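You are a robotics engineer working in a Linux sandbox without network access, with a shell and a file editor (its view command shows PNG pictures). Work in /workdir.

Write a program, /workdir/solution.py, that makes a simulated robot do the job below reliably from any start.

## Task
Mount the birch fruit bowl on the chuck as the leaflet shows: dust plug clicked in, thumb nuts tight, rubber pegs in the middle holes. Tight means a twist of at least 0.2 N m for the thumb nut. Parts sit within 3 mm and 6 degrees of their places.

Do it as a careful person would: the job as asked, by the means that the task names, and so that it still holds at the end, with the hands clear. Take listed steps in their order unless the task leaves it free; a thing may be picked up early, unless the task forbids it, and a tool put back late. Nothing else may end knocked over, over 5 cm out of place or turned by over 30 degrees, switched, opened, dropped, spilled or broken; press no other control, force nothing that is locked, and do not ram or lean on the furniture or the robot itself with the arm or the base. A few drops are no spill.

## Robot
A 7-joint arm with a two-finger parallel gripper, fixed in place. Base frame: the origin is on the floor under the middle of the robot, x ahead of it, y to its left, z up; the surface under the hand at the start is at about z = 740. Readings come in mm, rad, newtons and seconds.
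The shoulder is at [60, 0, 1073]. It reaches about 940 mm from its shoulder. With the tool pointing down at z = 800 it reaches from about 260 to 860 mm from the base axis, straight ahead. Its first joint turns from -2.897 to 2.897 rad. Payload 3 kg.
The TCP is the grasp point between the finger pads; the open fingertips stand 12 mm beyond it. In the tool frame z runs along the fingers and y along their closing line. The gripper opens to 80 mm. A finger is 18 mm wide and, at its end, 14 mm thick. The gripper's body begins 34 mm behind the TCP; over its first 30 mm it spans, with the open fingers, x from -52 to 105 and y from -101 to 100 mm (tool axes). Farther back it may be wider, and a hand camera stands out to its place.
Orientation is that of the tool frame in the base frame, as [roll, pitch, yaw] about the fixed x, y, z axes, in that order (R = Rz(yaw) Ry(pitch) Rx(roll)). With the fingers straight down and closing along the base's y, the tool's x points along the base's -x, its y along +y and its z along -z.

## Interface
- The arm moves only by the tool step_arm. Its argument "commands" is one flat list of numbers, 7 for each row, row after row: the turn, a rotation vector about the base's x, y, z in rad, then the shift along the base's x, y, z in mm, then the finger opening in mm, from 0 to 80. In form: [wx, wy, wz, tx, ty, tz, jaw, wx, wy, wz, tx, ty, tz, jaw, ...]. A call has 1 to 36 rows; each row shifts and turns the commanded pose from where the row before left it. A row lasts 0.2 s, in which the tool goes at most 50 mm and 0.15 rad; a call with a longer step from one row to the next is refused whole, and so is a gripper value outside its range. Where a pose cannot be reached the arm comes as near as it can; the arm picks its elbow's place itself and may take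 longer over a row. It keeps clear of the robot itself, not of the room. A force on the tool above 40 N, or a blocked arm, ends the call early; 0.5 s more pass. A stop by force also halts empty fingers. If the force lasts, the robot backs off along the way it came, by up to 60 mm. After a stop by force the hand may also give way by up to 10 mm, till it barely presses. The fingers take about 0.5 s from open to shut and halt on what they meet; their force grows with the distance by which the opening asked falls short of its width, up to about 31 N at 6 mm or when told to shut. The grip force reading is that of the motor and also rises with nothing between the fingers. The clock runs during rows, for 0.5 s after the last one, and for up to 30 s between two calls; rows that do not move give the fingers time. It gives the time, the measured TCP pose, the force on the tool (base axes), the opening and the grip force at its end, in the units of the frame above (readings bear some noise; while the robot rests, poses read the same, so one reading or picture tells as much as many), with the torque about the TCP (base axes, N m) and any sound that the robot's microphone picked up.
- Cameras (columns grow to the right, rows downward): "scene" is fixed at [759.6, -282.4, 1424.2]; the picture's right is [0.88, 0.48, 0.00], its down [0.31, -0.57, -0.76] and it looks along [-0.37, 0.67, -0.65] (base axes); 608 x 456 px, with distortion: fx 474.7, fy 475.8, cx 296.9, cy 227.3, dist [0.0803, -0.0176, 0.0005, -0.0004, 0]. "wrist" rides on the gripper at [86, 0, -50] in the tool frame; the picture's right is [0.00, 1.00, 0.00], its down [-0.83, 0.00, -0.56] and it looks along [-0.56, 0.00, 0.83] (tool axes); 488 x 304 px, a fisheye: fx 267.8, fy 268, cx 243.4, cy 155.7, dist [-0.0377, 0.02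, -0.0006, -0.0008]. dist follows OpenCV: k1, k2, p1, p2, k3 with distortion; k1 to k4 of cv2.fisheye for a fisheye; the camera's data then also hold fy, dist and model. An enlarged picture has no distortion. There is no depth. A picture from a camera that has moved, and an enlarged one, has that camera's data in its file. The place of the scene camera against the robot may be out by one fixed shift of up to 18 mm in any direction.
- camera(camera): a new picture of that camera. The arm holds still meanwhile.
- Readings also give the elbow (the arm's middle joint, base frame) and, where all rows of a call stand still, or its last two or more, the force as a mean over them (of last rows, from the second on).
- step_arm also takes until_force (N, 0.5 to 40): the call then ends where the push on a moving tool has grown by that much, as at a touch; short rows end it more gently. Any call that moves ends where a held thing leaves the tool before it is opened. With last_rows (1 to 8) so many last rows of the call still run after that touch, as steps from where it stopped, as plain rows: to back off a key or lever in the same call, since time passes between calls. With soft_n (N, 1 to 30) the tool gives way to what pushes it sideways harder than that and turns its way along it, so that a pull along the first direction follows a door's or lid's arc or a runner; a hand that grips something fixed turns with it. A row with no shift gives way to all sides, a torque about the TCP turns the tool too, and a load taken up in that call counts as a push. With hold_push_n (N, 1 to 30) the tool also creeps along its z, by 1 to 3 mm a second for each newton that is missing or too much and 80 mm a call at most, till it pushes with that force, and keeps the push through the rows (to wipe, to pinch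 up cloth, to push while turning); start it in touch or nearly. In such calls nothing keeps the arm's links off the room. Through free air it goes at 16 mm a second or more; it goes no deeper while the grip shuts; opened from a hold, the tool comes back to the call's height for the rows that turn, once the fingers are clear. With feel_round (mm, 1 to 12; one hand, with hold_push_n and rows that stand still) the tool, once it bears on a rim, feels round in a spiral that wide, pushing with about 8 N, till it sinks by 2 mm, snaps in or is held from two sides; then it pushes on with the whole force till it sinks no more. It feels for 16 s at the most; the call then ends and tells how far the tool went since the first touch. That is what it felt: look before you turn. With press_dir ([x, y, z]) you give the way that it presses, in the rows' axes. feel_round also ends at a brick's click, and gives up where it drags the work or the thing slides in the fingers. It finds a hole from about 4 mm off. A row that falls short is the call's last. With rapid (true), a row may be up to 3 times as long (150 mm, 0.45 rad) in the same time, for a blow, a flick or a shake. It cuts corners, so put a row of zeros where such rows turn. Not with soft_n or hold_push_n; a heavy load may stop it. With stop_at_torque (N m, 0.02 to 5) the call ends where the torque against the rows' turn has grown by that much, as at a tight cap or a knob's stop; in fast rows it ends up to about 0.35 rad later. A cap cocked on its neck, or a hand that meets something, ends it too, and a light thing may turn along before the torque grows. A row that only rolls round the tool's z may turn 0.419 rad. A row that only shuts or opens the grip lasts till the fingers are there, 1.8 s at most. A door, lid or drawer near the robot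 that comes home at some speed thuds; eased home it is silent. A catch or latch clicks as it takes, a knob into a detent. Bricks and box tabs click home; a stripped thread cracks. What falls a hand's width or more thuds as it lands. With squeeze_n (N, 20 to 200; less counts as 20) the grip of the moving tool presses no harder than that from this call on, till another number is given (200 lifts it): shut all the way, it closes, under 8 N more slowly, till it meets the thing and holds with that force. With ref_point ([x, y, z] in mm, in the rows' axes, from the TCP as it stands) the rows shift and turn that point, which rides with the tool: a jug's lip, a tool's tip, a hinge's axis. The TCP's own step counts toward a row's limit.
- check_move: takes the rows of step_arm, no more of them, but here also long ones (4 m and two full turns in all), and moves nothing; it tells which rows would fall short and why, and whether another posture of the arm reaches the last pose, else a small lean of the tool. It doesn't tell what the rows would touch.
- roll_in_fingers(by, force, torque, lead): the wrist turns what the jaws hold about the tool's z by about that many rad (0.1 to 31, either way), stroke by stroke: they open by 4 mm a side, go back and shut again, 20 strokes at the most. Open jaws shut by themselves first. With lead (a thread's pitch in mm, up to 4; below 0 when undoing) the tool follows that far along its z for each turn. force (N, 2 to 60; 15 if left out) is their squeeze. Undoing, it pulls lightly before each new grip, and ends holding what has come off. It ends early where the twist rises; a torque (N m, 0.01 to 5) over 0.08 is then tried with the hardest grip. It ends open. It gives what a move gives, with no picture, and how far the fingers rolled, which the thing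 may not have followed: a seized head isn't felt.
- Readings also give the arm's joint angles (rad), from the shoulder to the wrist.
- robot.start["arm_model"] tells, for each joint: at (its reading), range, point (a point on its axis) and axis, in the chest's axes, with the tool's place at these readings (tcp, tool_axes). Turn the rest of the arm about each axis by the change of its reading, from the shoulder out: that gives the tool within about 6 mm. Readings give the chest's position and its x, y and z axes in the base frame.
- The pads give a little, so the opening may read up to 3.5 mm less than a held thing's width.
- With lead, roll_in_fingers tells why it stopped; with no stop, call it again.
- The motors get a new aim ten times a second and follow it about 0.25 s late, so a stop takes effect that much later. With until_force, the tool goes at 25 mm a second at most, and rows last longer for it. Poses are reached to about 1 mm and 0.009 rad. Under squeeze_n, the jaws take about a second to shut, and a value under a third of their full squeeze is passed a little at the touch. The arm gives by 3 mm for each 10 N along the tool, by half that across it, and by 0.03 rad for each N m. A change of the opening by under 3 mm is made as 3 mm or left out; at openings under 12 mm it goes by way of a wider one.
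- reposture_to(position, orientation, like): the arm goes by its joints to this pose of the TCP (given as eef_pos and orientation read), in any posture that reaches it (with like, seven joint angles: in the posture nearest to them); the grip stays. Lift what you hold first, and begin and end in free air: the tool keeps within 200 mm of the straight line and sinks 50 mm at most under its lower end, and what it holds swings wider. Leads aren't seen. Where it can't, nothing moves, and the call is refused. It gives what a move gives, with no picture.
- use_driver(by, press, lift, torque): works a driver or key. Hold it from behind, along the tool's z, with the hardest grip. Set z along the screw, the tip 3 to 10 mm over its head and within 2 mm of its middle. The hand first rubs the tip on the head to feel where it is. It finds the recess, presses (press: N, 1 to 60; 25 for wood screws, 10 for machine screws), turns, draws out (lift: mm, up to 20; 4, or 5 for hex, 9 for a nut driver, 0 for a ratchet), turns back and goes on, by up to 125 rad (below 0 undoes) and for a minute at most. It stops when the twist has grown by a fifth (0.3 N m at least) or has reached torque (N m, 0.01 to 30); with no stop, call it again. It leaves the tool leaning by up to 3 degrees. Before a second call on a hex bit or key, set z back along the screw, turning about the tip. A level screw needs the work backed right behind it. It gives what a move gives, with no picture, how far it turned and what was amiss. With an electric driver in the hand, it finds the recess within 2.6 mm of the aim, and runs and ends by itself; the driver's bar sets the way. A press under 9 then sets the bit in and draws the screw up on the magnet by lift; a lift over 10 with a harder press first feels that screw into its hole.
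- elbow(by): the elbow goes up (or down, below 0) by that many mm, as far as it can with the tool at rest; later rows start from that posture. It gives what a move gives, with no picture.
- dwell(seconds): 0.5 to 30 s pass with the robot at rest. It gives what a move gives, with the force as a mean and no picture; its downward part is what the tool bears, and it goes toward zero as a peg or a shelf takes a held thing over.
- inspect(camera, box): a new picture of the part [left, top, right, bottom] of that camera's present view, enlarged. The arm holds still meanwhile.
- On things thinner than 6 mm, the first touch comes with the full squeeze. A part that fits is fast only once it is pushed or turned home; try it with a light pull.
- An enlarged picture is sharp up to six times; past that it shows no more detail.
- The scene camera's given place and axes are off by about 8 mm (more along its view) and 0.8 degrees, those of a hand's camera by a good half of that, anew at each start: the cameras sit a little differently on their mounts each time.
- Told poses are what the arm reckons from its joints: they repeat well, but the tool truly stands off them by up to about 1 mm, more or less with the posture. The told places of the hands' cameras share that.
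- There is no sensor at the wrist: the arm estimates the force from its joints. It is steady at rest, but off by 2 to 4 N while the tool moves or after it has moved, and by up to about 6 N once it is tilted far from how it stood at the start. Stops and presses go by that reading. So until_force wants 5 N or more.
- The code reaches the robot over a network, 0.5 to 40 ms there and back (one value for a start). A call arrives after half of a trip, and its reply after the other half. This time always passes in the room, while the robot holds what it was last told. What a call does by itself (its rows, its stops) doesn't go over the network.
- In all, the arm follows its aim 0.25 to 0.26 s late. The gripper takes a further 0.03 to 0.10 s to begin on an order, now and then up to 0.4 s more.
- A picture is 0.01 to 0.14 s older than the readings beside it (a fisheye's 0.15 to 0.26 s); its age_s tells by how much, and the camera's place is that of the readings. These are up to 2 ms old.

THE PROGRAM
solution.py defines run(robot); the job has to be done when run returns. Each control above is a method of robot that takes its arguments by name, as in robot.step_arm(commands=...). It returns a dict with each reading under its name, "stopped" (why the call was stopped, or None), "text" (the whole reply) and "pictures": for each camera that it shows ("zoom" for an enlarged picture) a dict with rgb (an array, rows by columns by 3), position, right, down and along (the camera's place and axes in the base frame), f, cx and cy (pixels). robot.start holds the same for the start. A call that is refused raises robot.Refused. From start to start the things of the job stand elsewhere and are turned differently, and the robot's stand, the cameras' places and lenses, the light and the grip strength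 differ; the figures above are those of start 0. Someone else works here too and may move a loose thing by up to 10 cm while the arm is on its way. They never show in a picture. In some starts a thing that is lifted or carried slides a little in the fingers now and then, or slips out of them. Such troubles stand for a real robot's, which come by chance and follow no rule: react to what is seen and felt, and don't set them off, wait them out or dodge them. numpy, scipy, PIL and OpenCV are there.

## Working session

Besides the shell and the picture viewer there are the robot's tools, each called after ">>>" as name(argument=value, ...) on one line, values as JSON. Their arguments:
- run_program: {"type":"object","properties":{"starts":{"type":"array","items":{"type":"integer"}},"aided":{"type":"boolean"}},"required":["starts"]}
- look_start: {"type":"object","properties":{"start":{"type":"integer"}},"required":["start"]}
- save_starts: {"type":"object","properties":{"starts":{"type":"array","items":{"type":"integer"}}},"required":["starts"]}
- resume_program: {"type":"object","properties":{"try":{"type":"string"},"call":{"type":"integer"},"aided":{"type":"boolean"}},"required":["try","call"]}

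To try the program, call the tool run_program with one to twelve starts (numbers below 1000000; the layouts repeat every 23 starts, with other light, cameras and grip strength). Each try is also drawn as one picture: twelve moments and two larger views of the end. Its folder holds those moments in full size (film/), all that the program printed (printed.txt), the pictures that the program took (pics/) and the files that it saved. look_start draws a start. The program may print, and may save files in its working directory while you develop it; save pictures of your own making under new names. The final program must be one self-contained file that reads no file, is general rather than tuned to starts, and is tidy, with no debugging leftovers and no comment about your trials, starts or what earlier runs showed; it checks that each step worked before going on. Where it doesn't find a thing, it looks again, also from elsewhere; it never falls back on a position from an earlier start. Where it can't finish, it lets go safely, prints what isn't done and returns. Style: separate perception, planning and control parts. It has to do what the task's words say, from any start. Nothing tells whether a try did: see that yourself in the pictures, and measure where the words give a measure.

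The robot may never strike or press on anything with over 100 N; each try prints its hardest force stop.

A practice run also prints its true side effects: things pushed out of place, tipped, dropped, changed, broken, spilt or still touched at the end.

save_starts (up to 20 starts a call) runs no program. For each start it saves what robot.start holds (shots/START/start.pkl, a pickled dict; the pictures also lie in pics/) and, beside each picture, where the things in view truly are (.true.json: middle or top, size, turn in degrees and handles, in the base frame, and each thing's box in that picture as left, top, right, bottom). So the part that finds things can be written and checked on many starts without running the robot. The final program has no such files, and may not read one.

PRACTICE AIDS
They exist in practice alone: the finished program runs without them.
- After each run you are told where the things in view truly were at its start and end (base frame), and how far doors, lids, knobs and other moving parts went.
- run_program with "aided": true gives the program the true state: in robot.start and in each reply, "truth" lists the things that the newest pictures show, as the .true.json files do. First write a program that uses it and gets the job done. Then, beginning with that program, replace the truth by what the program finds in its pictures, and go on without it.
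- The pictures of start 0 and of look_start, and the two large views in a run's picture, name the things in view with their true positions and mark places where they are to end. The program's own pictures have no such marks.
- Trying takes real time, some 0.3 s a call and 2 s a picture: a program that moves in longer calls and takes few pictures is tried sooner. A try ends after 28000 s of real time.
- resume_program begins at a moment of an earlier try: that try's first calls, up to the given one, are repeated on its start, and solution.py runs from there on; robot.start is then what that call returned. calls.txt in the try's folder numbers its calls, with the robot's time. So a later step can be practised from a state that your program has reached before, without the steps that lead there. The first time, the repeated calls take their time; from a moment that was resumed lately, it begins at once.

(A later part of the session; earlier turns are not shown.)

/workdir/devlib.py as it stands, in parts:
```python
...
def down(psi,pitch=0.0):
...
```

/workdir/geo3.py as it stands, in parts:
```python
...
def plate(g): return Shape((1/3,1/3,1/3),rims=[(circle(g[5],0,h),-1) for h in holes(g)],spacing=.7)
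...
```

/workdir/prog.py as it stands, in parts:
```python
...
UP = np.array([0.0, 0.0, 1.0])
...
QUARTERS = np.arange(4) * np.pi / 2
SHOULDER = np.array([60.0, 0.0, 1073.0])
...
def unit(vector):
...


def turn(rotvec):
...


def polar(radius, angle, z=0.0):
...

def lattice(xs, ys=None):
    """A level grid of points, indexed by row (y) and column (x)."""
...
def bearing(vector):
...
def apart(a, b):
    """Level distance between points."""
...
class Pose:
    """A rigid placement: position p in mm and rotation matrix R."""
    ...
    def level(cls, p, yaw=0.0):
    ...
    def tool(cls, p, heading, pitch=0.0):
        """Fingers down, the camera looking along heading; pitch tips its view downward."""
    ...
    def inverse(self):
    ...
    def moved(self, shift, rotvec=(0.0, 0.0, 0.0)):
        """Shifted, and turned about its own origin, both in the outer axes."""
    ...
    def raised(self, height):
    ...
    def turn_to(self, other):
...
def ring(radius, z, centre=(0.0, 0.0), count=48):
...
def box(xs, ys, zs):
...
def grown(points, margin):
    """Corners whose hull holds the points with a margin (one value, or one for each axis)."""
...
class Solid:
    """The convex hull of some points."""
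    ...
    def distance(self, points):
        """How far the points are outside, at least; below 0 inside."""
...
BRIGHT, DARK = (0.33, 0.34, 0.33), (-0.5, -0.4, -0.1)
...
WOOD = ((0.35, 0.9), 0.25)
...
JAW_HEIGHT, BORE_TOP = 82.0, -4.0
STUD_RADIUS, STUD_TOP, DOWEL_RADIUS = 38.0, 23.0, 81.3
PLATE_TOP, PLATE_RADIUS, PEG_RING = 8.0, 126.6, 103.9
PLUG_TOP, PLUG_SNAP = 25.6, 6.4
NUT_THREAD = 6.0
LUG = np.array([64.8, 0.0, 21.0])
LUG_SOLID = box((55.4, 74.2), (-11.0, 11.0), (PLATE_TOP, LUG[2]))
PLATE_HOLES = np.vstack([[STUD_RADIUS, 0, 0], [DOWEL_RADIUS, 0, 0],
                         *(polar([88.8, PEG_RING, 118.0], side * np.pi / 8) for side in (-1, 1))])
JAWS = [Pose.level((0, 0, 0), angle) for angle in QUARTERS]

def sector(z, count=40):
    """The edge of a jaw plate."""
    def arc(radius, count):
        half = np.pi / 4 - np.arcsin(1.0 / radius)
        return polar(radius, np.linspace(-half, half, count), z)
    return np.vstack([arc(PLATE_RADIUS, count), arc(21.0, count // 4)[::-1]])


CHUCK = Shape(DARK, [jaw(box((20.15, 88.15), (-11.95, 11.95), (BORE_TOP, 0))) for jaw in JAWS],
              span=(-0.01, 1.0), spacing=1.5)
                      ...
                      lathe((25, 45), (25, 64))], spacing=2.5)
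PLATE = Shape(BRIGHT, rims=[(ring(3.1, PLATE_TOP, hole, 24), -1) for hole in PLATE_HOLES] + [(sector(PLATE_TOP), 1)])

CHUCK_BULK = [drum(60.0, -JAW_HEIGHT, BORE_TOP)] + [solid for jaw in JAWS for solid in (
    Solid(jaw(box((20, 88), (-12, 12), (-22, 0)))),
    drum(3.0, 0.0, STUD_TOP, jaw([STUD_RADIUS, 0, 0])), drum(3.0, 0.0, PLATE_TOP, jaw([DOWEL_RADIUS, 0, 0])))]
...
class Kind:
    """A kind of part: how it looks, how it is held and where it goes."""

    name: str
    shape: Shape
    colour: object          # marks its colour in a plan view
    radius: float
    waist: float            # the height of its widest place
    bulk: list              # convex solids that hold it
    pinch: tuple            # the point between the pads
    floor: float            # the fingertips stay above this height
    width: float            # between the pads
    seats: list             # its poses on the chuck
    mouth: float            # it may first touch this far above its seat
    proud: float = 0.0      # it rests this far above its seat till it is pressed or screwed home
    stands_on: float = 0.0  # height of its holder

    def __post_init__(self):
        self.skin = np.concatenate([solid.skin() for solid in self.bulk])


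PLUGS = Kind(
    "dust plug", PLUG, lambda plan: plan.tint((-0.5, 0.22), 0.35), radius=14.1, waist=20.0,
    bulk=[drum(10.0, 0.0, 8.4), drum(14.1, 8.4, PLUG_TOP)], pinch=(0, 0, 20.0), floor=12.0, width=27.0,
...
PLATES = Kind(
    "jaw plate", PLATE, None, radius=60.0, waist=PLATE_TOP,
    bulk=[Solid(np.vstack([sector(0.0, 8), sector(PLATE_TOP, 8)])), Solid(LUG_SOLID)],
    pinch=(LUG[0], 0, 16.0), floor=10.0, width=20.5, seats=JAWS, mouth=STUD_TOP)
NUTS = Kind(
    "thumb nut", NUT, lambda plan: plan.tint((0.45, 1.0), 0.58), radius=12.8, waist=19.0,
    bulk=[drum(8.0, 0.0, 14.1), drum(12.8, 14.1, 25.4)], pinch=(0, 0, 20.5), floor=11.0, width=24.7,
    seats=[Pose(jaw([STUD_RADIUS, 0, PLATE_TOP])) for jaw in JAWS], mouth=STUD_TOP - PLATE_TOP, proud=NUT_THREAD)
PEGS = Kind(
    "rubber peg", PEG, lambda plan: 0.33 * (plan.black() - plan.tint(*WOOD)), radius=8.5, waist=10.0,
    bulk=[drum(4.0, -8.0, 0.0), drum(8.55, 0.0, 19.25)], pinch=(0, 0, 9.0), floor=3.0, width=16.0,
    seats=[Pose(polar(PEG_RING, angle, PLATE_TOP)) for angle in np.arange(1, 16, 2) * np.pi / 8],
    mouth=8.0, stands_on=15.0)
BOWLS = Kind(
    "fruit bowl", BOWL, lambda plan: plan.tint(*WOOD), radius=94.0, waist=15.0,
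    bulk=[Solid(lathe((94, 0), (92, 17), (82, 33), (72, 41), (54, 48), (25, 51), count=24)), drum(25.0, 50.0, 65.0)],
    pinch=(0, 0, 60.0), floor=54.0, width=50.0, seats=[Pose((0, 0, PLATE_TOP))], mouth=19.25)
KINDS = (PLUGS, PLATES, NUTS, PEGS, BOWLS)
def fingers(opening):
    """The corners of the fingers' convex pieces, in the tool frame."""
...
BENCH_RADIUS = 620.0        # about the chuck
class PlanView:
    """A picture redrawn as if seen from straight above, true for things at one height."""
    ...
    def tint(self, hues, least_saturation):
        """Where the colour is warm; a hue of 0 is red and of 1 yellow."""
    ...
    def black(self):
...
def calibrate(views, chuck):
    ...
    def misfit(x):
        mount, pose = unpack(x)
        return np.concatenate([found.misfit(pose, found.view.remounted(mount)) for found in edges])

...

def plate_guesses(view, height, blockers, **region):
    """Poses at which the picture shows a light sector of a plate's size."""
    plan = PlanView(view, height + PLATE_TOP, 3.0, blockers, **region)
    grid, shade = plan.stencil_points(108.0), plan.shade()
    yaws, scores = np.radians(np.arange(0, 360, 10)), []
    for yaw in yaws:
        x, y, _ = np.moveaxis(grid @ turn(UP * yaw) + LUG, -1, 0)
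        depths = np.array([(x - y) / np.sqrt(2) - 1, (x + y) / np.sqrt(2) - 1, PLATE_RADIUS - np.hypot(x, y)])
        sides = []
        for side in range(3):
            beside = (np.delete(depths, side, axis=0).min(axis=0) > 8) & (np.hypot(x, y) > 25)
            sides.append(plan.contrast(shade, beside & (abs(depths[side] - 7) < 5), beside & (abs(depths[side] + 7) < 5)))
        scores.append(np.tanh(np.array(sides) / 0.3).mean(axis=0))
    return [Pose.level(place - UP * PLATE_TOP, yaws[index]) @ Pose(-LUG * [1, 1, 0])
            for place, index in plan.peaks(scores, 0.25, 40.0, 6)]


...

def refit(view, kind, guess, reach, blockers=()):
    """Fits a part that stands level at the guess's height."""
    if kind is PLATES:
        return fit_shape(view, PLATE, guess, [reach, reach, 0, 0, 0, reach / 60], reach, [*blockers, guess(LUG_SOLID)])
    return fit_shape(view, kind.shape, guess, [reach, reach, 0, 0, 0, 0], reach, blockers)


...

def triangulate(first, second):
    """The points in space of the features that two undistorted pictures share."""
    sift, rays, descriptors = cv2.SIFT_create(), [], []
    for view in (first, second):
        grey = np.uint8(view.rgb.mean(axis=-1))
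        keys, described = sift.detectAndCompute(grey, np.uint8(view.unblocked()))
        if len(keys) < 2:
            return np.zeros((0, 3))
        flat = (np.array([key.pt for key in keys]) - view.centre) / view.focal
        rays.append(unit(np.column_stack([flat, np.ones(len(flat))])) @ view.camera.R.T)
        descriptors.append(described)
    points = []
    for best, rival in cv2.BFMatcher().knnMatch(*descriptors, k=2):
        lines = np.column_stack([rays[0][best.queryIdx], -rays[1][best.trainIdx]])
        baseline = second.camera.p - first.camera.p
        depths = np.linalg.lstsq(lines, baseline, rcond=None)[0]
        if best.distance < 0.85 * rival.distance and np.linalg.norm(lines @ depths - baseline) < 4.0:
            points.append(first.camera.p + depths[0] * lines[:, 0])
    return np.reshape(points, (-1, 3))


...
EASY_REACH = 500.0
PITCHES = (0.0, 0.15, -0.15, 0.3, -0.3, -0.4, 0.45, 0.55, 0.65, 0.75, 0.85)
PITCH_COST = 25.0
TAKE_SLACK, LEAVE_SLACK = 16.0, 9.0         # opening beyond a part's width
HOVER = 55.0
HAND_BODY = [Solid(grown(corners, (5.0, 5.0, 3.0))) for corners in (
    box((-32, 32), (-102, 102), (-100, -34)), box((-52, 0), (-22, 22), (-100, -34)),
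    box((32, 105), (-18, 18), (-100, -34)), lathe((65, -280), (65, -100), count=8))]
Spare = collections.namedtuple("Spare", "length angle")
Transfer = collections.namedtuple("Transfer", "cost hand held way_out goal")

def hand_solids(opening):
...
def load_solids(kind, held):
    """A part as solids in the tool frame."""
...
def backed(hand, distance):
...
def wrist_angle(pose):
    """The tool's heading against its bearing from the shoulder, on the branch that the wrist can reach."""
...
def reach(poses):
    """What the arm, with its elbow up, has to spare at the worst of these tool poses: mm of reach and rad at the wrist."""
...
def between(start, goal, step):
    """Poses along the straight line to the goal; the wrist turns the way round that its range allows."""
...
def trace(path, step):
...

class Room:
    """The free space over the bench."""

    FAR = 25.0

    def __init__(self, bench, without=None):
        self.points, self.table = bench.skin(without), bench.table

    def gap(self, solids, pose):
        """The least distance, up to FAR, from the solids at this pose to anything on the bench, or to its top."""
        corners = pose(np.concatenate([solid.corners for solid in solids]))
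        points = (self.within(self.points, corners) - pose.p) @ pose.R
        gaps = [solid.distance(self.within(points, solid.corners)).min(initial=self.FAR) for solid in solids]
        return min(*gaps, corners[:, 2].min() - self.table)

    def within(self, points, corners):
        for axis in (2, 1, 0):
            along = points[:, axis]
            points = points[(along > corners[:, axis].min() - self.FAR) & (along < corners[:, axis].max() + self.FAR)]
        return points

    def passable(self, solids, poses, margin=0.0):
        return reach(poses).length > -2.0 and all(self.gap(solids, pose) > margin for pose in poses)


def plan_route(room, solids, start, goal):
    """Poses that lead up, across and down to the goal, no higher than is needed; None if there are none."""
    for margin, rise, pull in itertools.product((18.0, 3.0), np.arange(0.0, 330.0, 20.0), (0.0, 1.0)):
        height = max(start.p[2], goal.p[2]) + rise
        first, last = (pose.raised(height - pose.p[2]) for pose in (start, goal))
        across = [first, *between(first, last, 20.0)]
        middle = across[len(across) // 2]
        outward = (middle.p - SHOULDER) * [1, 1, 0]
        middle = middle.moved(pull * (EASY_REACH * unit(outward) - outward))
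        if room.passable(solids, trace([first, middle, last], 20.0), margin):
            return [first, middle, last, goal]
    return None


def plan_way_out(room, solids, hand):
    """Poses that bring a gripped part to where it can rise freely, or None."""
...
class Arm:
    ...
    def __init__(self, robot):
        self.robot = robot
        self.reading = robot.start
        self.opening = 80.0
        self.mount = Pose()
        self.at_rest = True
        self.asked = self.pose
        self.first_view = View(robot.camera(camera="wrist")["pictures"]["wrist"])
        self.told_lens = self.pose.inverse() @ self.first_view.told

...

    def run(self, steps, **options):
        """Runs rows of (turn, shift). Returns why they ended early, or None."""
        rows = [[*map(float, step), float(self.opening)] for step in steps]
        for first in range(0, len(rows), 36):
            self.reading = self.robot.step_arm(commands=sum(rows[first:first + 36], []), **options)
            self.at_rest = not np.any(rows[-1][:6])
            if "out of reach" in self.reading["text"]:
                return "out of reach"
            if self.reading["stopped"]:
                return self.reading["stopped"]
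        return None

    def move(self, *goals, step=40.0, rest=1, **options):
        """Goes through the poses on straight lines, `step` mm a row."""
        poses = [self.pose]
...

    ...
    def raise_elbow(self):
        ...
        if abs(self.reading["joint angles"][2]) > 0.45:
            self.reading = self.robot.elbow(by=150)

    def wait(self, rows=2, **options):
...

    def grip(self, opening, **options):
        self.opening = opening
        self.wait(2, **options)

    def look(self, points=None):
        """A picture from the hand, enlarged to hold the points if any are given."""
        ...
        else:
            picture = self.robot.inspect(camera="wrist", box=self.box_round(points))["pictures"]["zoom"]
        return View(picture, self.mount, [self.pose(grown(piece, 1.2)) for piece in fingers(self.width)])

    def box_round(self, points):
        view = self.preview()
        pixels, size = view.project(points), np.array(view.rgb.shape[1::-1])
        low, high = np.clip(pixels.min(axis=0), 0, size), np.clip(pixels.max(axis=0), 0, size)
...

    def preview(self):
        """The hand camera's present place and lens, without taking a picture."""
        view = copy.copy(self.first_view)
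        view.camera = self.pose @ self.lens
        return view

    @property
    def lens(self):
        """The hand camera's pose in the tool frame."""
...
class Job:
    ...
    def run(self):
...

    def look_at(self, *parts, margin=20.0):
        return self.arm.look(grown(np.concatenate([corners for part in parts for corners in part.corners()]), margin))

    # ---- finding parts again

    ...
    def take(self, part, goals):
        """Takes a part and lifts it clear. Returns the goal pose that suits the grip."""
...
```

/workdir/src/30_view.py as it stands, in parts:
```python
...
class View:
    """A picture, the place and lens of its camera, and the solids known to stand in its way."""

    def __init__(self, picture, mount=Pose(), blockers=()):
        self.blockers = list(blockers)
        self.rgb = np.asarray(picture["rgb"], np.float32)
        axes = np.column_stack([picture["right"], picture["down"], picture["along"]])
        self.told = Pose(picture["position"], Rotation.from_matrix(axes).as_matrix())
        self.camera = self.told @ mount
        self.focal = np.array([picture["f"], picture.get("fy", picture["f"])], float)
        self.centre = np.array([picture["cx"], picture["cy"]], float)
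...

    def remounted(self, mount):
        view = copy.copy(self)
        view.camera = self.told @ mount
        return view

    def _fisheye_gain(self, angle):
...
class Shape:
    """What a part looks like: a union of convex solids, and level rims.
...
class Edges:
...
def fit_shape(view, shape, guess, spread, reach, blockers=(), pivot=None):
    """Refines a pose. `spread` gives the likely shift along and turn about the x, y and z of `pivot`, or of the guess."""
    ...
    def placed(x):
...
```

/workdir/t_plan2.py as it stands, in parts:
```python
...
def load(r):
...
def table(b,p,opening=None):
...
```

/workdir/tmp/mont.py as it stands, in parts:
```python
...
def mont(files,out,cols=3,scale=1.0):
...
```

>>> resume_program(try="024_start56", call=468)

```text
start 56: the program ran to its end; ended at 978 s after 35 calls; force stops 0; side effects: fruit bowl is still touched; picture: runs/030_start56/film.png
truly, at the start (base frame, mm): jaw plate middle [385.0, 49.0, 750.0], turned 83.0 degrees; jaw plate middle [598.0, 72.0, 750.0], turned 81.0 degrees; jaw plate middle [704.0, 335.0, 750.0], turned -59.0 degrees; jaw plate middle [384.0, 235.0, 750.0], turned -7.0 degrees; rubber peg middle [445.0, -465.0, 761.0], turned -90.0 degrees; rubber peg middle [445.0, -511.0, 761.0], turned -90.0 degrees; rubber peg middle [495.0, -465.0, 761.0], turned -90.0 degrees; rubber peg middle [495.0, -511.0, 761.0], turned -90.0 degrees; rubber peg middle [545.0, -465.0, 761.0], turned -90.0 degrees; rubber peg middle [545.0, -511.0, 761.0], turned -90.0 degrees; rubber peg middle [595.0, -465.0, 761.0], turned -90.0 degrees; rubber peg middle [595.0, -511.0, 761.0], turned -90.0 degrees; birch fruit bowl middle [586.0, -305.0, 772.0], turned -83.0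 degrees; dust plug middle [350.0, -201.0, 753.0], turned -174.0 degrees; thumb nut middle [419.0, -101.0, 752.0], turned -60.0 degrees; thumb nut middle [375.0, -258.0, 752.0], turned -103.0 degrees
truly, at the end (base frame, mm): jaw plate middle [570.0, -130.0, 832.0], turned -45.0 degrees; jaw plate middle [470.0, -30.0, 832.0], turned 135.0 degrees; jaw plate middle [470.0, -130.0, 832.0], turned -135.0 degrees; rubber peg middle [424.0, -41.0, 836.0], turned -68.0 degrees; rubber peg middle [424.0, -119.0, 836.0], turned -68.0 degrees; rubber peg middle [480.0, -176.0, 836.0], turned -44.0 degrees; rubber peg middle [559.0, -176.0, 836.0], turned -45.0 degrees; birch fruit bowl middle [516.0, -83.0, 886.0], turned -152.0 degrees; chuck leaflet middle [847.0, -120.0, 873.0], turned -94.0 degrees
0.3 894.6
1.35 910.8 [ 0.2 -3.2  4.8] [ 0.22  0.17 -0.06] 0.88 909.5 [ 1.  -4.1  6.2] [ 0.28  0.18 -0.09] 0.79 909.3
2.39 909.2 [ 0.9 -1.6  2.8] [ 0.1  -0.25  0.01] -2.01 908.8 [ 2.  -3.3  5.5] [ 0.21 -0.05 -0.02] -1.06 908.2
3.44 907.4 [1.8 1.2 2.9] [-0.14  0.07  0.12] 0.81 906.5 [2.3 0.3 6.6] [-0.04  0.25  0.23] -0.14 906.2
4.49 907.9 [ 1.7 -1.2  2.6] [ 0.11  0.   -0.15] -2.92 907.3 [0.  2.5 7.3] [ 0.01  0.11 -0.08] -1.44 907.0
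5.54 907.0 [1.6 2.9 4.3] [-0.24 -0.12 -0.13] -0.36 906.7 [-0.7  2.5  9.5] [-0.09 -0.23 -0.14] 0.37 906.4
```

```bash
cd /workdir
ls shots | head -30 | tr '\n' ' '; python3 - <<'E'
import json,glob
f=sorted(glob.glob('shots/*/pics/000_scene*.true.json'))
print(len(f)); 
for t in json.load(open(f[0])) if isinstance(json.load(open(f[0])),list) else json.load(open(f[0])).values(): print(str(t)[:200])
E
grep -m2 ' inspect \| camera ' runs/024_start56/trace.txt | cut -c1-200
python3 - <<'E'
import sys; sys.path.insert(0,'/workdir')
from dev import *
import glob
f=sorted(glob.glob('shots/*/pics/000_scene.png'),key=lambda s:int(s.split('/')[1]))
mont([cv2.imread(x)[40:400,60:560] for x in f[:12]],'tmp/m.png',4,0.75)
E
```

```text
0 1 10 11 2 3 4 5 6 7 8 9 12
0.0
[{'name': 'jaw plate', 'centre': [215.0, 478.0, 750.0], 'size': [110.0, 177.0, 21.0], 'yaw': 142.0, 'tilt': 0, 'foot_top_z': [740.0, 761.0], 'box': [216, 188, 285, 219]}, {'name': 'jaw plate', 'centre
1 camera {'camera': 'wrist'}
4 camera {'camera': 'wrist'}
```

View /workdir/tmp/m.png

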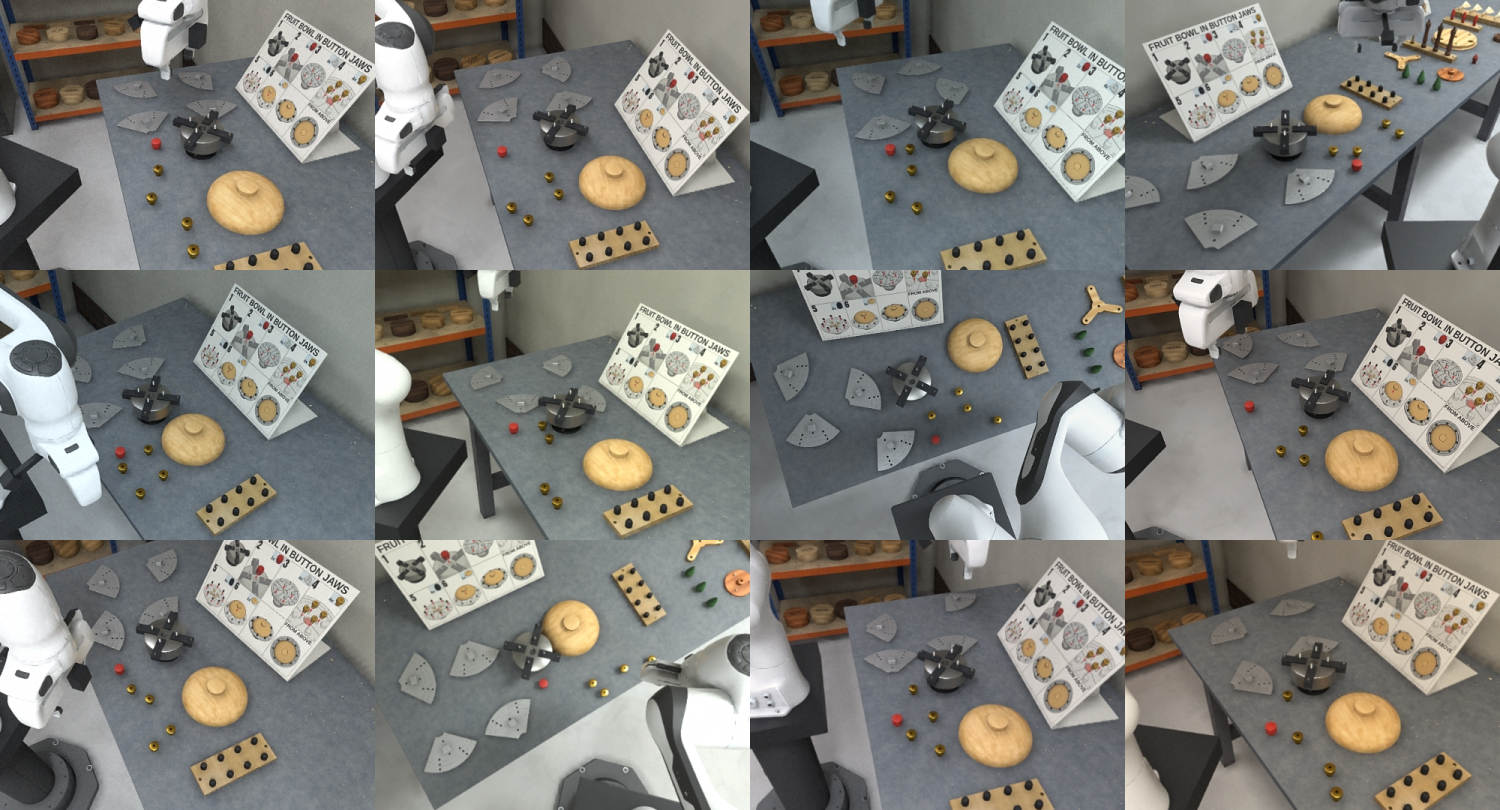

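```bash
cd /workdir; cp -r src tmp/src_ctx5; cp prog.py tmp/prog_ctx5.py
python3 - <<'E'
import re
def sub(f,a,b,c=1):
    s=open(f).read(); assert s.count(a)>=1,(f,a); open(f,'w').write(s.replace(a,b) if c==0 else s.replace(a,b,c))
f='src/30_view.py'
sub(f,'''    def __init__(self, picture, mount=Pose(), blockers=()):
        self.blockers = list(blockers)
        self.rgb = np.asarray(picture["rgb"], np.float32)
        axes = np.column_stack([picture["right"], picture["down"], picture["along"]])
        self.told = Pose(picture["position"], Rotation.from_matrix(axes).as_matrix())
        self.camera = self.told @ mount
''','''    def __init__(self, picture, blockers=()):
        self.blockers = list(blockers)
        self.rgb = np.asarray(picture["rgb"], np.float32)
        axes = np.column_stack([picture["right"], picture["down"], picture["along"]])
        self.camera = Pose(picture["position"], Rotation.from_matrix(axes).as_matrix())
''')
sub(f,'''    def remounted(self, mount):
        view = copy.copy(self)
        view.camera = self.told @ mount
        return view
''','''    def placed(self, camera):
        """The same picture, taken to be from this camera pose."""
        view = copy.copy(self)
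        view.camera = camera
        return view
''')
f='src/40_parts.py'
sub(f,'''def sector(z, count=40):
    """The edge of a jaw plate."""
    def arc(radius, count):
        half = np.pi / 4 - np.arcsin(1.0 / radius)
        return polar(radius, np.linspace(-half, half, count), z)
    return np.vstack([arc(PLATE_RADIUS, count), arc(21.0, count // 4)[::-1]])
''','''def sector(z, count=40, inner=21.0, outer=PLATE_RADIUS, inset=1.0):
    """The edge of a quarter of a ring, as of a jaw plate."""
    def arc(radius, count):
        half = np.pi / 4 - np.arcsin(inset / radius)
        return polar(radius, np.linspace(-half, half, count), z)
    return np.vstack([arc(outer, count), arc(inner, int(count * inner / outer) + 2)[::-1]])
''')
sub(f,'''PLATE = Shape(BRIGHT, rims=[(ring(3.1, PLATE_TOP, hole, 24), -1) for hole in PLATE_HOLES] + [(sector(PLATE_TOP), 1)])
''','''PLATE = Shape(BRIGHT, [np.vstack([sector(0.0), sector(PLATE_TOP)])], shine=0.4, rims=[
    (sector(PLATE_TOP), 1), *((ring(3.1, PLATE_TOP, hole, 24), -1) for hole in PLATE_HOLES),
    *((sector(PLATE_TOP, 30, groove - 0.45, groove + 0.45, 4.7), -1) for groove in (96.5, 111.1))])
''')
sub(f,'''    waist: float            # the height of its widest place
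''','''    waist: float            # the height of its middle, as seen from above
''')
sub(f,'''    stands_on: float = 0.0  # height of its holder

    def __post_init__(self):
        self.skin = np.concatenate([solid.skin() for solid in self.bulk])
''','''    stands_on: float = 0.0  # the height of its holder
    leans: tuple = (0.0, np.pi / 2, np.pi)  # the ways in which it can come to rest

    def __post_init__(self):
        self.skin = np.concatenate([solid.skin() for solid in self.bulk])
        self.body = np.concatenate(self.shape.solids)
        self.middle = np.array([self.pinch[0], 0.0, self.waist])
''')
sub(f,'radius=14.1, waist=20.0','radius=14.1, waist=15.0')
sub(f,'radius=12.8, waist=19.0','radius=12.8, waist=15.0')
sub(f,'seats=JAWS, mouth=STUD_TOP)','seats=JAWS, mouth=STUD_TOP, leans=(0.0, 0.2))')
sub(f,'lambda plan: 0.33 * (plan.black() - plan.tint(*WOOD)), radius=8.5, waist=10.0','lambda plan: 0.5 * plan.black() - 0.2 * plan.tint(*WOOD), radius=8.5, waist=9.0')
sub(f,'mouth=8.0, stands_on=15.0)','mouth=8.0, stands_on=RACK_HEIGHT)')
sub(f,'seats=[Pose((0, 0, PLATE_TOP))], mouth=19.25)','seats=[Pose((0, 0, PLATE_TOP))], mouth=19.25, leans=(0.0, 0.15))')
sub(f,'NUT_THREAD = 6.0\n','NUT_THREAD = 6.0\nRACK_HEIGHT, RACK_BORDER = 15.0, (15.0, 28.0)\n')

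f='src/45_find.py'
sub(f,'found.view.remounted(mount))','found.view.placed(found.view.camera @ mount))')
sub(f,'def plate_guesses(view, height, blockers, **region):','def plate_guesses(view, kind, height, blockers, **region):')
sub(f,'plan = PlanView(view, height + PLATE_TOP, 3.0, blockers, **region)','plan = PlanView(view, height + kind.waist, 3.0, blockers, **region)')
sub(f,'Pose.level(place - UP * PLATE_TOP, yaws[index]) @ Pose(-LUG * [1, 1, 0])','Pose.level(place, yaws[index]) @ Pose(-kind.middle)')
s=open(f).read(); a=s.index('def refit('); b=s.index('def triangulate'); open(f,'w').write(s[:a]+s[b:])
E
cat > src/48_bench.py <<'E'
# ============================================================================
# Perception: the map of the bench
# ============================================================================

@dataclasses.dataclass(eq=False)
class Part:
    kind: Kind
    pose: Pose
    rested: bool = False    # it has been set aside, at a handy place

    @property
    def spot(self):
        return self.pose(self.kind.pinch)

    @property
    def middle(self):
        return self.pose(self.kind.middle)

    @property
    def bottom(self):
        return self.pose(self.kind.body)[:, 2].min()

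    @property
    def upright(self):
        return self.pose.lean < 0.08

    @property
    def tipped(self):
        return 0.08 <= self.pose.lean < np.pi - 0.08

    def corners(self):
        return [self.pose(solid.corners) for solid in self.kind.bulk]

    def fit(self, view, spread, reach, blockers=(), pivot=None):
        own = [self.pose(LUG_SOLID)] if self.kind is PLATES else []
        return fit_shape(view, self.kind.shape, self.pose, spread, reach, [*blockers, *own], pivot or Pose(self.middle))


class Bench:
    """Where the chuck, the fixed things and the parts are, as last seen."""

    def __init__(self, chuck, leaflet):
        self.chuck, self.table = chuck, chuck.p[2] - JAW_HEIGHT
        self.loose, self.mounted = [], []
        self.fixtures, self.fixed_skin = [], np.zeros((0, 3))
        self.footprints = []    # where there is known to be a table
        self.shunned = []       # tool poses at which something has gone wrong
        for solid in CHUCK_BULK:
            self.add_fixture(chuck(solid.corners))
        if leaflet is not None:
            self.add_fixture(grown(leaflet, 3.0))

    def add_fixture(self, corners):
        self.fixtures.append(corners)
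        self.fixed_skin = np.vstack([self.fixed_skin, Solid(corners).skin()])
        self.footprints.append(corners[corners[:, 2] < self.table + 5])

    def add_rack(self):
        """Enters the block in which the pegs stand."""
        pegs = [peg.pose.p[:2] for peg in self.loose if peg.kind is PEGS and peg.upright]
        if len(pegs) >= 4:
            centre, sides, angle = cv2.minAreaRect(np.float32(pegs))
            x, y = np.divide(sides, 2) + np.take(RACK_BORDER, np.argsort(sides))
            self.add_fixture(Pose.level([*centre, self.table], np.radians(angle))(box((-x, x), (-y, y), (0, RACK_HEIGHT))))

    def others(self, part):
        return [other for other in self.loose + self.mounted if other is not part]

    def remove(self, part):
        self.loose, self.mounted = ([other for other in parts if other is not part] for parts in (self.loose, self.mounted))

    def skin(self, without=None):
        """Points all over everything that stands on the bench."""
        return np.vstack([self.fixed_skin, *(part.pose(part.kind.skin) for part in self.others(without))])

    def blockers(self, height, without=None):
        """What of the known things rises above this height, and so can hide things there."""
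        solids = self.fixtures + [corners for part in self.others(without) for corners in part.corners()]
        return [np.maximum(corners, [-np.inf, -np.inf, height]) for corners in solids if corners[:, 2].max() > height + 3]

    def ground(self, start, direction, without=None):
        """The first point of a sinking line that meets the table, a fixture or the top of a plate."""
        line = start + np.linspace(0.0, (self.table - start[2]) / direction[2], 200)[:, None] * direction
        plates = [part.pose(PLATES.skin) for part in self.others(without) if part.kind is PLATES]
        skin = np.vstack([self.fixed_skin, *plates])
        tree = cKDTree(skin)
        hits = line[tree.query(line, distance_upper_bound=3.0)[0] < 3.0]
        height = skin[tree.query_ball_point(hits[0], 4.0), 2].max() if len(hits) else self.table
        return start + direction * (height - start[2]) / direction[2]

    def free_seats(self, kind):
        """Where parts of this kind are yet to be set down on the chuck, the farthest from the arm first."""
        seats = [Part(kind, self.chuck @ seat.raised(kind.proud)) for seat in kind.seats]
        return [seat.pose for seat in sorted(seats, key=lambda seat: -apart(seat.spot, SHOULDER))
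                if all(apart(seat.spot, part.spot) > 10 for part in self.mounted if part.kind is kind)]

    def outstanding(self):
        """The kinds of part that are not all mounted, in the leaflet's order."""
        return [kind for kind in KINDS if self.free_seats(kind)]

    def missing(self, kind):
        return len(kind.seats) - sum(part.kind is kind for part in self.loose + self.mounted)

    def dressed(self, part, seats):
        """The bench as it will be with this part gone from its place, and ones like it at the seats."""
        future = copy.copy(self)
        future.remove(part)
        future.mounted += [Part(part.kind, seat) for seat in seats]
        return future

    def guesses(self, view, kind):
        """The places at which the picture may show a part of this kind, on the table or on top of the chuck."""
        find = plate_guesses if kind is PLATES else round_guesses
        levels = ((self.table + kind.stands_on, BENCH_RADIUS), (self.chuck.p[2] + PLATE_TOP, PLATE_RADIUS + kind.radius))
        return [Part(kind, pose) for height, radius in levels
                for pose in find(view, kind, height, self.blockers(height + kind.waist), about=self.chuck.p, radius=radius)]

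    def is_new(self, part):
        """Whether a part stands where none of its kind is known."""
        return all(np.linalg.norm(part.middle - other.middle) > 1.3 * part.kind.radius
                   for other in self.others(part) if other.kind is part.kind)

    def enter(self, part):
        self.loose.append(part)
        self.footprints.extend(part.corners())

    def lies(self, view, part):
        """The ways in which a part that shows at this place in the picture can rest on what is under it."""
        kind, ray = part.kind, unit(part.middle - view.camera.p)
        for lean in kind.leans:
            for direction in np.arange(12 if 0 < lean < np.pi else 1) * np.pi / 6:
                pose = Pose(R=turn(polar(lean, direction)) @ turn(UP * part.pose.yaw)) @ Pose(-kind.middle)
                lift = -UP * Part(kind, pose).bottom
                if direction == 0:
                    middle = self.ground(view.camera.p - lift, ray, part) + lift
                yield Part(kind, pose.moved(middle))

    def sight(self, view, part, least):
        """Fits a loose part anew, however it lies. True if at least this share of its edges is seen."""
        kind, blockers = part.kind, self.blockers(part.middle[2], part)

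        def merit(guess):
            tilt, swing = 0.15 * guess.tipped, 0.15 if guess.tipped or kind is PLATES else 0.0
            fit = guess.fit(view, [9.0, 9.0, kind.radius / 30 + 10 * tilt, tilt, tilt, swing], 9.0, blockers)
            return (fit.support - 0.1 * (not guess.upright)) * (fit.shown > 0.25), fit.pose

        support, pose = merit(part)
        if support < 0.8:
            guesses = self.lies(view, Part(kind, pose) if support > 0.3 else part)
            support, pose = max([(support, pose), *map(merit, guesses)], key=lambda found: found[0])
        if support >= least:
            part.pose = pose
        return support >= least

    def sight_chuck(self, view, blockers):
        """The chuck's pose as this picture shows it, from the plates on it or else from its jaws."""
        plates = [self.chuck.inverse() @ part.pose for part in self.mounted if part.kind is PLATES]
        rims = [(plate(rim), sign) for plate in plates for rim, sign in PLATE.rims]
        shape = Shape(BRIGHT, rims=rims, shine=PLATE.shine) if plates else CHUCK
        height = self.chuck.p[2] + (PLATE_TOP if plates else 0.0)
        fit = fit_shape(view, shape, self.chuck, [1.5, 1.5, 1.0, 0, 0, 0.004], 3.0, [*blockers, *self.blockers(height)])
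        return fit.pose if fit.support > 0.5 and fit.shown > 0.05 else self.chuck

    def sight_placed(self, view, part):
        """How a part that has been left on the chuck stands against it, perhaps high or tilted; None if it isn't seen."""
        chuck = self.sight_chuck(view, [grown(corners, (1.0, 1.0, 4.0)) for corners in part.corners()])
        view = view.placed(self.chuck @ chuck.inverse() @ view.camera)
        blockers, tilt = self.blockers(part.middle[2], part), 0.3 / part.kind.radius
        guesses = [Part(part.kind, part.pose.raised(height)) for height in (0.0, 5.0, -5.0)]
        fits = [guess.fit(view, [0.3, 0.3, 4.0, tilt, tilt, 0.005], 3.0, blockers, guess.pose) for guess in guesses]
        fit = max(fits, key=lambda fit: fit.support)
        return fit.pose if fit.support > 0.45 else None


def sight_held(view, part, tool):
    """The pose of a part between the fingers, where it may have slid or swivelled; None if it isn't seen."""
    grip = Pose(part.spot, tool.R)

    def fit(sideways, along, swivel, spread, reach):
        pose = grip @ Pose((sideways, 0.0, along), turn([0.0, swivel, 0.0])) @ grip.inverse() @ part.pose
        return Part(part.kind, pose).fit(view, spread, reach, pivot=grip)

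    best = fit(0.0, 0.0, 0.0, [1.0, 0.5, 1.0, 0.003, 0.005, 0.02], 2.5)
    rivals = [fit(0.0, 0.0, 0.0, [3.0, 0.5, 3.0, 0.01, 0.1, 0.03], 6.0)]
    if best.support < 0.8:
        starts = itertools.product((-2.0, 0.0, 2.0), (-1.5, 1.0, 3.5), np.linspace(-0.1, 0.1, 5))
        rivals += [fit(*start, [1.5, 0.7, 1.5, 0.005, 0.03, 0.02], 1.5) for start in starts]
    rival = max(rivals, key=lambda fit: fit.support)
    best = rival if rival.support > best.support + 0.05 else best
    return best.pose if best.support > 0.4 else None
E
python3 - <<'E'
s=open('src/50_plan.py').read()
head=s[:s.index('class Room:')]
head=head.replace('PITCHES = (0.0, 0.15, -0.15, 0.3, -0.3, -0.4, 0.45, 0.55, 0.65, 0.75, 0.85)\nPITCH_COST = 25.0\n','PITCHES = (0.0, 0.15, -0.15, 0.3, -0.3, -0.4, 0.45, -0.5, 0.55, 0.65, 0.75, 0.85)\nPITCH_COST, LEAN_COST = 25.0, 300.0\n')
head=head.replace('HOVER = 55.0\n','HOVER = 55.0\nCROSSING_HEIGHT = 75.0                      # over the table, for the hand and its load\n')
head=head.replace('"cost hand held way_out goal"','"cost hand held way_out landing"')
open('src/50_plan.py','w').write(head+'''class Room:
    """The free space over the bench."""

    FAR = 25.0

    def __init__(self, bench, without=None):
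        self.points, self.table, self.shunned = bench.skin(without), bench.table, bench.shunned

    def gap(self, solids, pose):
        """The least distance, up to FAR, from the solids at this pose to anything on the bench, or to its top."""
        corners = pose(np.concatenate([solid.corners for solid in solids]))
        points = (self.within(self.points, corners) - pose.p) @ pose.R
        gaps = [solid.distance(self.within(points, solid.corners)).min(initial=self.FAR) for solid in solids]
        return min(*gaps, corners[:, 2].min() - self.table)

    def within(self, points, corners):
        for axis in (2, 1, 0):
            along = points[:, axis]
            points = points[(along > corners[:, axis].min() - self.FAR) & (along < corners[:, axis].max() + self.FAR)]
        return points

    def passable(self, solids, poses, margin=0.0):
        return reach(poses).length > -2.0 and all(self.gap(solids, pose) > margin for pose in poses)


def plan_route(room, solids, start, goal):
    """Poses that lead up, across and down to the goal, no higher than is needed; None if there are none."""
    lowest = max(start.p[2], goal.p[2])
    if apart(start.p, goal.p) > 60.0:
        hang = max(pose.p[2] - pose(solid.corners)[:, 2].min() for solid in solids for pose in (start, goal))
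        lowest = max(lowest, room.table + CROSSING_HEIGHT + hang)
    for margin, height, pull in itertools.product((18.0, 3.0), lowest + np.arange(0.0, 330.0, 20.0), (0.0, 1.0)):
        first, last = (pose.raised(height - pose.p[2]) for pose in (start, goal))
        across = [first, *between(first, last, 20.0)]
        middle = across[len(across) // 2]
        outward = (middle.p - SHOULDER) * [1, 1, 0]
        middle = middle.moved(pull * (EASY_REACH * unit(outward) - outward))
        if room.passable(solids, trace([first, middle, last], 20.0), margin):
            return [first, middle, last, goal] if room.passable(solids, between(last, goal, 20.0)) else None
    return None


def plan_way_out(room, solids, hand):
    """Poses that bring a gripped part to where it can rise freely, or None."""
    shifts = [np.zeros(3), *(polar(distance, angle) for distance in (25, 50, 80, 120) for angle in np.arange(12) * np.pi / 6)]
    for shift, rise in itertools.product(shifts, (12.0, 22.0, 6.0, 30.0)):
        way = [hand.raised(rise), hand.raised(rise).moved(shift)]
        if room.passable(solids, trace([*way, way[1].raised(110.0)], 12.0), 3.0):
            return way
    return None


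def hand_on(part, heading, pitch):
    """The tool pose that pinches a part near the fingertips, which stay clear of its foot and of what it lies on."""
    hand, tips = backed(Pose.tool(part.spot, heading, pitch), 6.0), box((-9, 9), (0,), (12,))
    hand = hand.moved(part.pose.R[:, 2] * max(0.0, part.kind.floor - (part.pose.inverse() @ hand)(tips)[:, 2].min()))
    return hand.raised(max(0.0, part.bottom + 2.5 - hand(tips)[:, 2].min()))


def grips(part, pitch):
    """Tool poses that take a part, each with the part's pose in the tool frame and a cost.

    A plate may be taken askew: the closing fingers swing it into line.
    """
    if part.kind is PLATES:
        return [(hand_on(part, heading + skew, pitch), hand_on(part, heading, pitch).inverse() @ part.pose, 90.0 * abs(skew))
                for heading in part.pose.yaw + QUARTERS for skew in (0.0, 0.35, -0.35)]
    headings = bearing(part.pose.R[:, 2]) + QUARTERS[::2] if part.tipped else np.arange(24) * np.pi / 12
    return [(hand, hand.inverse() @ part.pose, 0.0) for hand in (hand_on(part, heading, pitch) for heading in headings)]


def awkwardness(room, solids, hand):
    """How unfit a tool pose is for taking or leaving a part; infinite if the hand can't get there and away."""
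    approach = [*(backed(hand, distance) for distance in np.linspace(0.0, HOVER, 4)),
                *(backed(hand, HOVER).raised(height) for height in (30.0, 70.0))]
    spare = reach(approach)
    if spare.length < 0 or spare.angle < -0.7 or not room.passable(solids, approach):
        return np.inf
    shortfalls = (15.0 - room.gap(HAND_BODY, hand), 8.0 - room.gap(solids[len(HAND_BODY):], hand.raised(6.0)),
                  0.5 * (15.0 - spare.length), 30.0 * (0.25 - spare.angle))
    mishaps = sum(apart(bad.p, hand.p) < 50 and np.linalg.norm(bad.turn_to(hand)) < 0.3 for bad in room.shunned)
    return np.maximum(shortfalls, 0.0).sum() + abs(wrist_angle(hand) - 0.3) + 20.0 * mishaps


def seat_landings(bench, part):
    """For a given hold on the part, the tool poses that leave it in a free seat, each after its cost."""
    seats = bench.free_seats(part.kind) if part.upright or part.kind is PEGS else []
    spins = [0.0] if part.kind is PLATES else np.arange(16) * np.pi / 8

    def landings(held):
        for (rank, seat), spin in itertools.product(enumerate(seats), spins):
            hand = seat @ Pose.level((0, 0, 0), spin) @ held.inverse()
            yield 12.0 * rank / len(seats) + 60.0 * max(0.0, np.pi - hand.lean - 0.9), hand

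    return landings


def table_landings(bench, part):
    """The same for free places on the table. A toppled part is left as near to upright as it can be; a peg is laid down."""
    kind, spots = part.kind, rest_spots(bench, part)
    wanted = np.pi / 2 if kind is PEGS else 0.0

    def landings(held):
        poses = {pitch: Part(kind, Pose.tool((0, 0, 0), 0.0, pitch) @ held) for pitch in PITCHES}
        costs = {pitch: LEAN_COST * abs(left.pose.lean - wanted) for pitch, left in poses.items()}
        for pitch in sorted(PITCHES, key=costs.get)[:4]:
            foot = np.r_[poses[pitch].spot[:2], poses[pitch].bottom]
            for (rank, spot), heading in itertools.product(enumerate(spots), np.arange(16) * np.pi / 8):
                yield costs[pitch] + 3.0 * rank, Pose.tool(spot - turn(UP * heading) @ foot, heading, pitch)

    return landings


def rest_spots(bench, part):
    """Free places on the table from which a part is easily taken again, the best first."""
    known = Solid(grown(np.concatenate(bench.footprints), (0, 0, 100.0)))
    spots = lattice(np.arange(-BENCH_RADIUS, BENCH_RADIUS, 15.0)).reshape(-1, 3) + bench.chuck.p - UP * JAW_HEIGHT
    size = apart(part.kind.body, part.kind.pinch).max()
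    spots = spots[(known.distance(spots) < -size) & (apart(spots, bench.chuck.p) > PLATE_RADIUS + 90)]
    free = cKDTree(bench.skin(part)[:, :2]).query(spots[:, :2])[0] - size
    costs = (0.15 * apart(spots, part.spot) + 0.4 * np.maximum(abs(apart(spots, SHOULDER) - EASY_REACH) - 150, 0)
             - np.minimum(free, 40.0 if part.upright else 90.0) - 0.3 * np.minimum(apart(spots, bench.chuck.p), 260.0))
    chosen = []
    for index in np.argsort(costs):
        if free[index] > 6.0 and len(chosen) < 4 and all(apart(spots[index], other) > 40 for other in chosen):
            chosen.append(spots[index])
    return chosen


def plan_landing(room, kind, landings):
    """The handiest of these landings, as its cost and its tool pose."""
    solids, least, best = hand_solids(kind.width + LEAVE_SLACK), np.inf, None
    for cost, hand in landings:
        if cost < least and (cost := cost + awkwardness(room, solids, hand)) < least:
            least, best = cost, hand
    return least, best


def plan_transfer(bench, part, destination, tool):
    """The handiest way to take a part and leave it, by seat_landings or table_landings; None if there is none.

    Grips like the tool's present pose are preferred.
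    """
    kind, room, landings = part.kind, Room(bench, part), destination(bench, part)
    taking, holding = hand_solids(kind.width + TAKE_SLACK), hand_solids(kind.width)
    best = Transfer(np.inf, None, None, None, None)
    for pitch in PITCHES:
        if PITCH_COST * abs(pitch) >= best.cost:
            break
        options = [(cost + PITCH_COST * abs(pitch) + awkwardness(room, taking, hand) + np.linalg.norm(tool.turn_to(hand)) ** 0.5,
                    hand, held) for hand, held, cost in grips(part, pitch)]
        extra = None
        for cost, hand, held in sorted(options, key=lambda option: option[0])[:6]:
            if cost >= best.cost:
                break
            if extra is None or kind is PLATES or part.tipped:
                extra, landing = plan_landing(room, kind, landings(held))
            way_out = cost + extra < best.cost and plan_way_out(room, holding + load_solids(kind, held), hand)
            if way_out:
                best = Transfer(cost + extra, hand, held, way_out, landing)
    return best if best.hand else None


def parts_in_the_way(bench, part, seat, tool):
    """The loose parts that would be much harder to take once this part and the others of its kind are on the chuck."""
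    def cost(bench, other):
        plan = plan_transfer(bench, other, table_landings, tool)
        return plan.cost if plan else np.inf

    def future(other):
        return bench.dressed(part, [seat] if other.kind is part.kind else bench.free_seats(part.kind))

    return [other for other in bench.loose if other is not part and not other.rested
            and apart(other.spot, bench.chuck.p) < PLATE_RADIUS + 130 and cost(future(other), other) >= cost(bench, other) + 20.0]


def plan_clearing(bench, part, tool):
    """What to set aside to get at a part: itself if it can be taken, else a neighbour or a plate that has no nut yet."""
    nuts = [nut.spot for nut in bench.mounted if nut.kind is NUTS]
    bare = [plate for plate in bench.mounted if plate.kind is PLATES and all(apart(nut, plate.spot) > 40 for nut in nuts)]
    near = [other for other in bench.loose + bare if other.kind is not PEGS and not other.rested
            and 0 < apart(other.spot, part.spot) < 170]
    near.sort(key=lambda other: apart(other.spot, part.spot))
    return next((other for other in [part, *near] if plan_transfer(bench, other, table_landings, tool)), None)


def plan_next(bench, kind, tool):
    """The part to move next to get this kind onto the chuck, or None, and where to: seat_landings or table_landings."""
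    for bowl in bench.mounted:
        if bowl.kind is BOWLS:
            return bowl, table_landings
    parts = sorted((part for part in bench.loose if part.kind is kind),
                   key=lambda part: -apart(part.spot, SHOULDER) if kind is PEGS else apart(part.spot, bench.chuck.p))
    for part in parts:
        direct = plan_transfer(bench, part, seat_landings, tool)
        if direct is None or direct.cost > 30.0 and not part.rested:
            aside = kind is not PEGS and plan_transfer(bench, part, table_landings, tool)
            if aside and (direct is None or aside.cost < direct.cost - 20.0):
                return part, table_landings
        if direct:
            for other in parts_in_the_way(bench, part, direct.landing @ direct.held, tool) if kind is PLATES else []:
                if other := plan_clearing(bench, other, tool):
                    return other, table_landings
            return part, seat_landings
    return plan_clearing(bench, parts[0], tool), table_landings


def aimed_at(lens, point, heading, distance, pitch):
    """The tool pose that has the point in the middle of the hand camera's picture."""
    pose = Pose.tool((0, 0, 0), heading, pitch)
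    return Pose(point - (pose @ lens)([0.0, 0.0, distance]), pose.R)


def plan_station(lens, point, height, side=0.0):
    """A tool pose from which the hand camera looks down on a point from this height."""
    heading = bearing(point - SHOULDER) + side
    poses = [aimed_at(lens, point, heading, height / np.cos(0.59 - pitch), pitch) for pitch in (0.3, 0.45, 0.15, 0.0, -0.15)]
    return max(poses, key=lambda pose: min(reach([pose]).length, 10.0))


def plan_vantages(bench, lens, part, distance):
    """Tool poses on several sides of a part from which the hand camera has a clear, slanting view of it."""
    room, ahead, vantages = Room(bench, part), bearing(part.middle - SHOULDER), []

    def suits(pose):
        line_of_sight = Solid(grown([(pose @ lens).p, part.middle + UP * 5.0], 3.0))
        return min(reach([pose])) > 0 and room.passable(hand_solids(80.0), [pose], 15.0) and room.gap([line_of_sight], Pose()) > 0

    for side in (0.0, 1.3, -1.1, 2.6):
        poses = (aimed_at(lens, part.middle, ahead + side, distance, pitch) for pitch in (0.0, 0.2, -0.2, 0.4))
        vantages += itertools.islice(filter(suits, poses), 1)
    return vantages
''')
f='src/60_arm.py'
def sub(f,a,b):
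    s=open(f).read(); assert a in s,(f,a); open(f,'w').write(s.replace(a,b,1))
sub(f,'self.pose.inverse() @ self.first_view.told','self.pose.inverse() @ self.first_view.camera')
sub(f,'''    def run(self, steps, **options):
        """Runs rows of (turn, shift). Returns why they ended early, or None."""
        rows = [[*map(float, step), float(self.opening)] for step in steps]
''','''    def run(self, steps, openings=None, **options):
        """Runs rows of (turn, shift). Returns why they ended early, or None."""
        rows = np.column_stack([steps, openings or [self.opening] * len(steps)]).tolist()
''')
sub(f,'step=40.0, rest=1,','step=40.0, rest=2,')
sub(f,'''            self.reading = self.robot.elbow(by=150)
''','''            self.reading, self.at_rest = self.robot.elbow(by=150), False
''')
sub(f,'''    def grip(self, opening, **options):
        self.opening = opening
        self.wait(2, **options)
''','''    def grip(self, *openings):
        """Takes the fingers through these openings, one after the other."""
        self.opening = openings[-1]
        self.wait(len(openings) + 1, openings=[*openings, self.opening])
''')
sub(f,'''        return View(picture, self.mount, [self.pose(grown(piece, 1.2)) for piece in fingers(self.width)])
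''','''        view = View(picture, [self.pose(grown(piece, 1.2)) for piece in fingers(self.width)])
        return view.placed(Pose(self.pose(self.told_lens.p), view.camera.R) @ self.mount)
''')
sub(f,'''        view = self.preview()
''','''        view = self.first_view.placed(self.pose @ self.lens)
''')
sub(f,'''    def preview(self):
        """The hand camera's present place and lens, without taking a picture."""
        view = copy.copy(self.first_view)
        view.camera = self.pose @ self.lens
        return view

''','')
sub(f,'''    def box_round(self''','''    def look_at(self, *parts, margin=20.0):
        return self.look(grown(np.concatenate([corners for part in parts for corners in part.corners()]), margin))

    def box_round(self''')
E
cat > tmp/v.py <<'E'
import json,glob
t=json.load(open('/workdir/shots/6/pics/000_scene.true.json'))
for x in [v for v in t.values() if isinstance(v,list)][0]: print(x['name'],x['centre'],x.get('size'),x.get('yaw'))
E
python3 tmp/v.py | grep -v "nut\|plate" | head -20; cat t_cal3.py | head -30
```

```text
rubber peg [445.0, -365.0, 761.0] [17.0, 17.0, 27.0] -90.0
rubber peg [445.0, -411.0, 761.0] [17.0, 17.0, 27.0] -90.0
rubber peg [495.0, -365.0, 761.0] [17.0, 17.0, 27.0] -90.0
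rubber peg [495.0, -411.0, 761.0] [17.0, 17.0, 27.0] -90.0
rubber peg [545.0, -365.0, 761.0] [17.0, 17.0, 27.0] -90.0
rubber peg [545.0, -411.0, 761.0] [17.0, 17.0, 27.0] -90.0
rubber peg [595.0, -365.0, 761.0] [17.0, 17.0, 27.0] -90.0
rubber peg [595.0, -411.0, 761.0] [17.0, 17.0, 27.0] -90.0
birch fruit bowl [584.0, -227.0, 772.0] [188.0, 188.0, 65.0] -89.0
dust plug [322.0, 7.0, 753.0] [28.0, 28.0, 27.0] -95.0
from pics import *
import multiprocessing as mp
def one(r):
    L=[l for l in logs(r) if l['extra'] is None and l['cam']=='wrist']; ex=logs(r)[-1]['extra']; M=Pose(*ex['mount']); C=Pose.level(*ex['chuck'])
    wide=[view_of(l) for l in L if l['pic'].get('model')=='fisheye']; zoom=[view_of(l) for l in L if l['pic'].get('model')!='fisheye'][3:]
    g=Pose.level(C.p+[3,-3,1],C.yaw+0.01); o=[r[-2:],len(wide),len(zoom)]
    for vs in (zoom,zoom+wide[1:2]):
        res=calibrate(vs,g)
        o+=[res[0].p-M.p,(M.turn_to(res[0])*1000).round(1),res[1].p-C.p,'|'] if res else ['none']
    return o
if __name__=='__main__':
    for o in mp.Pool(2).map(one,[f'024_start{s}' for s in range(46,58)]): print(*o)
```

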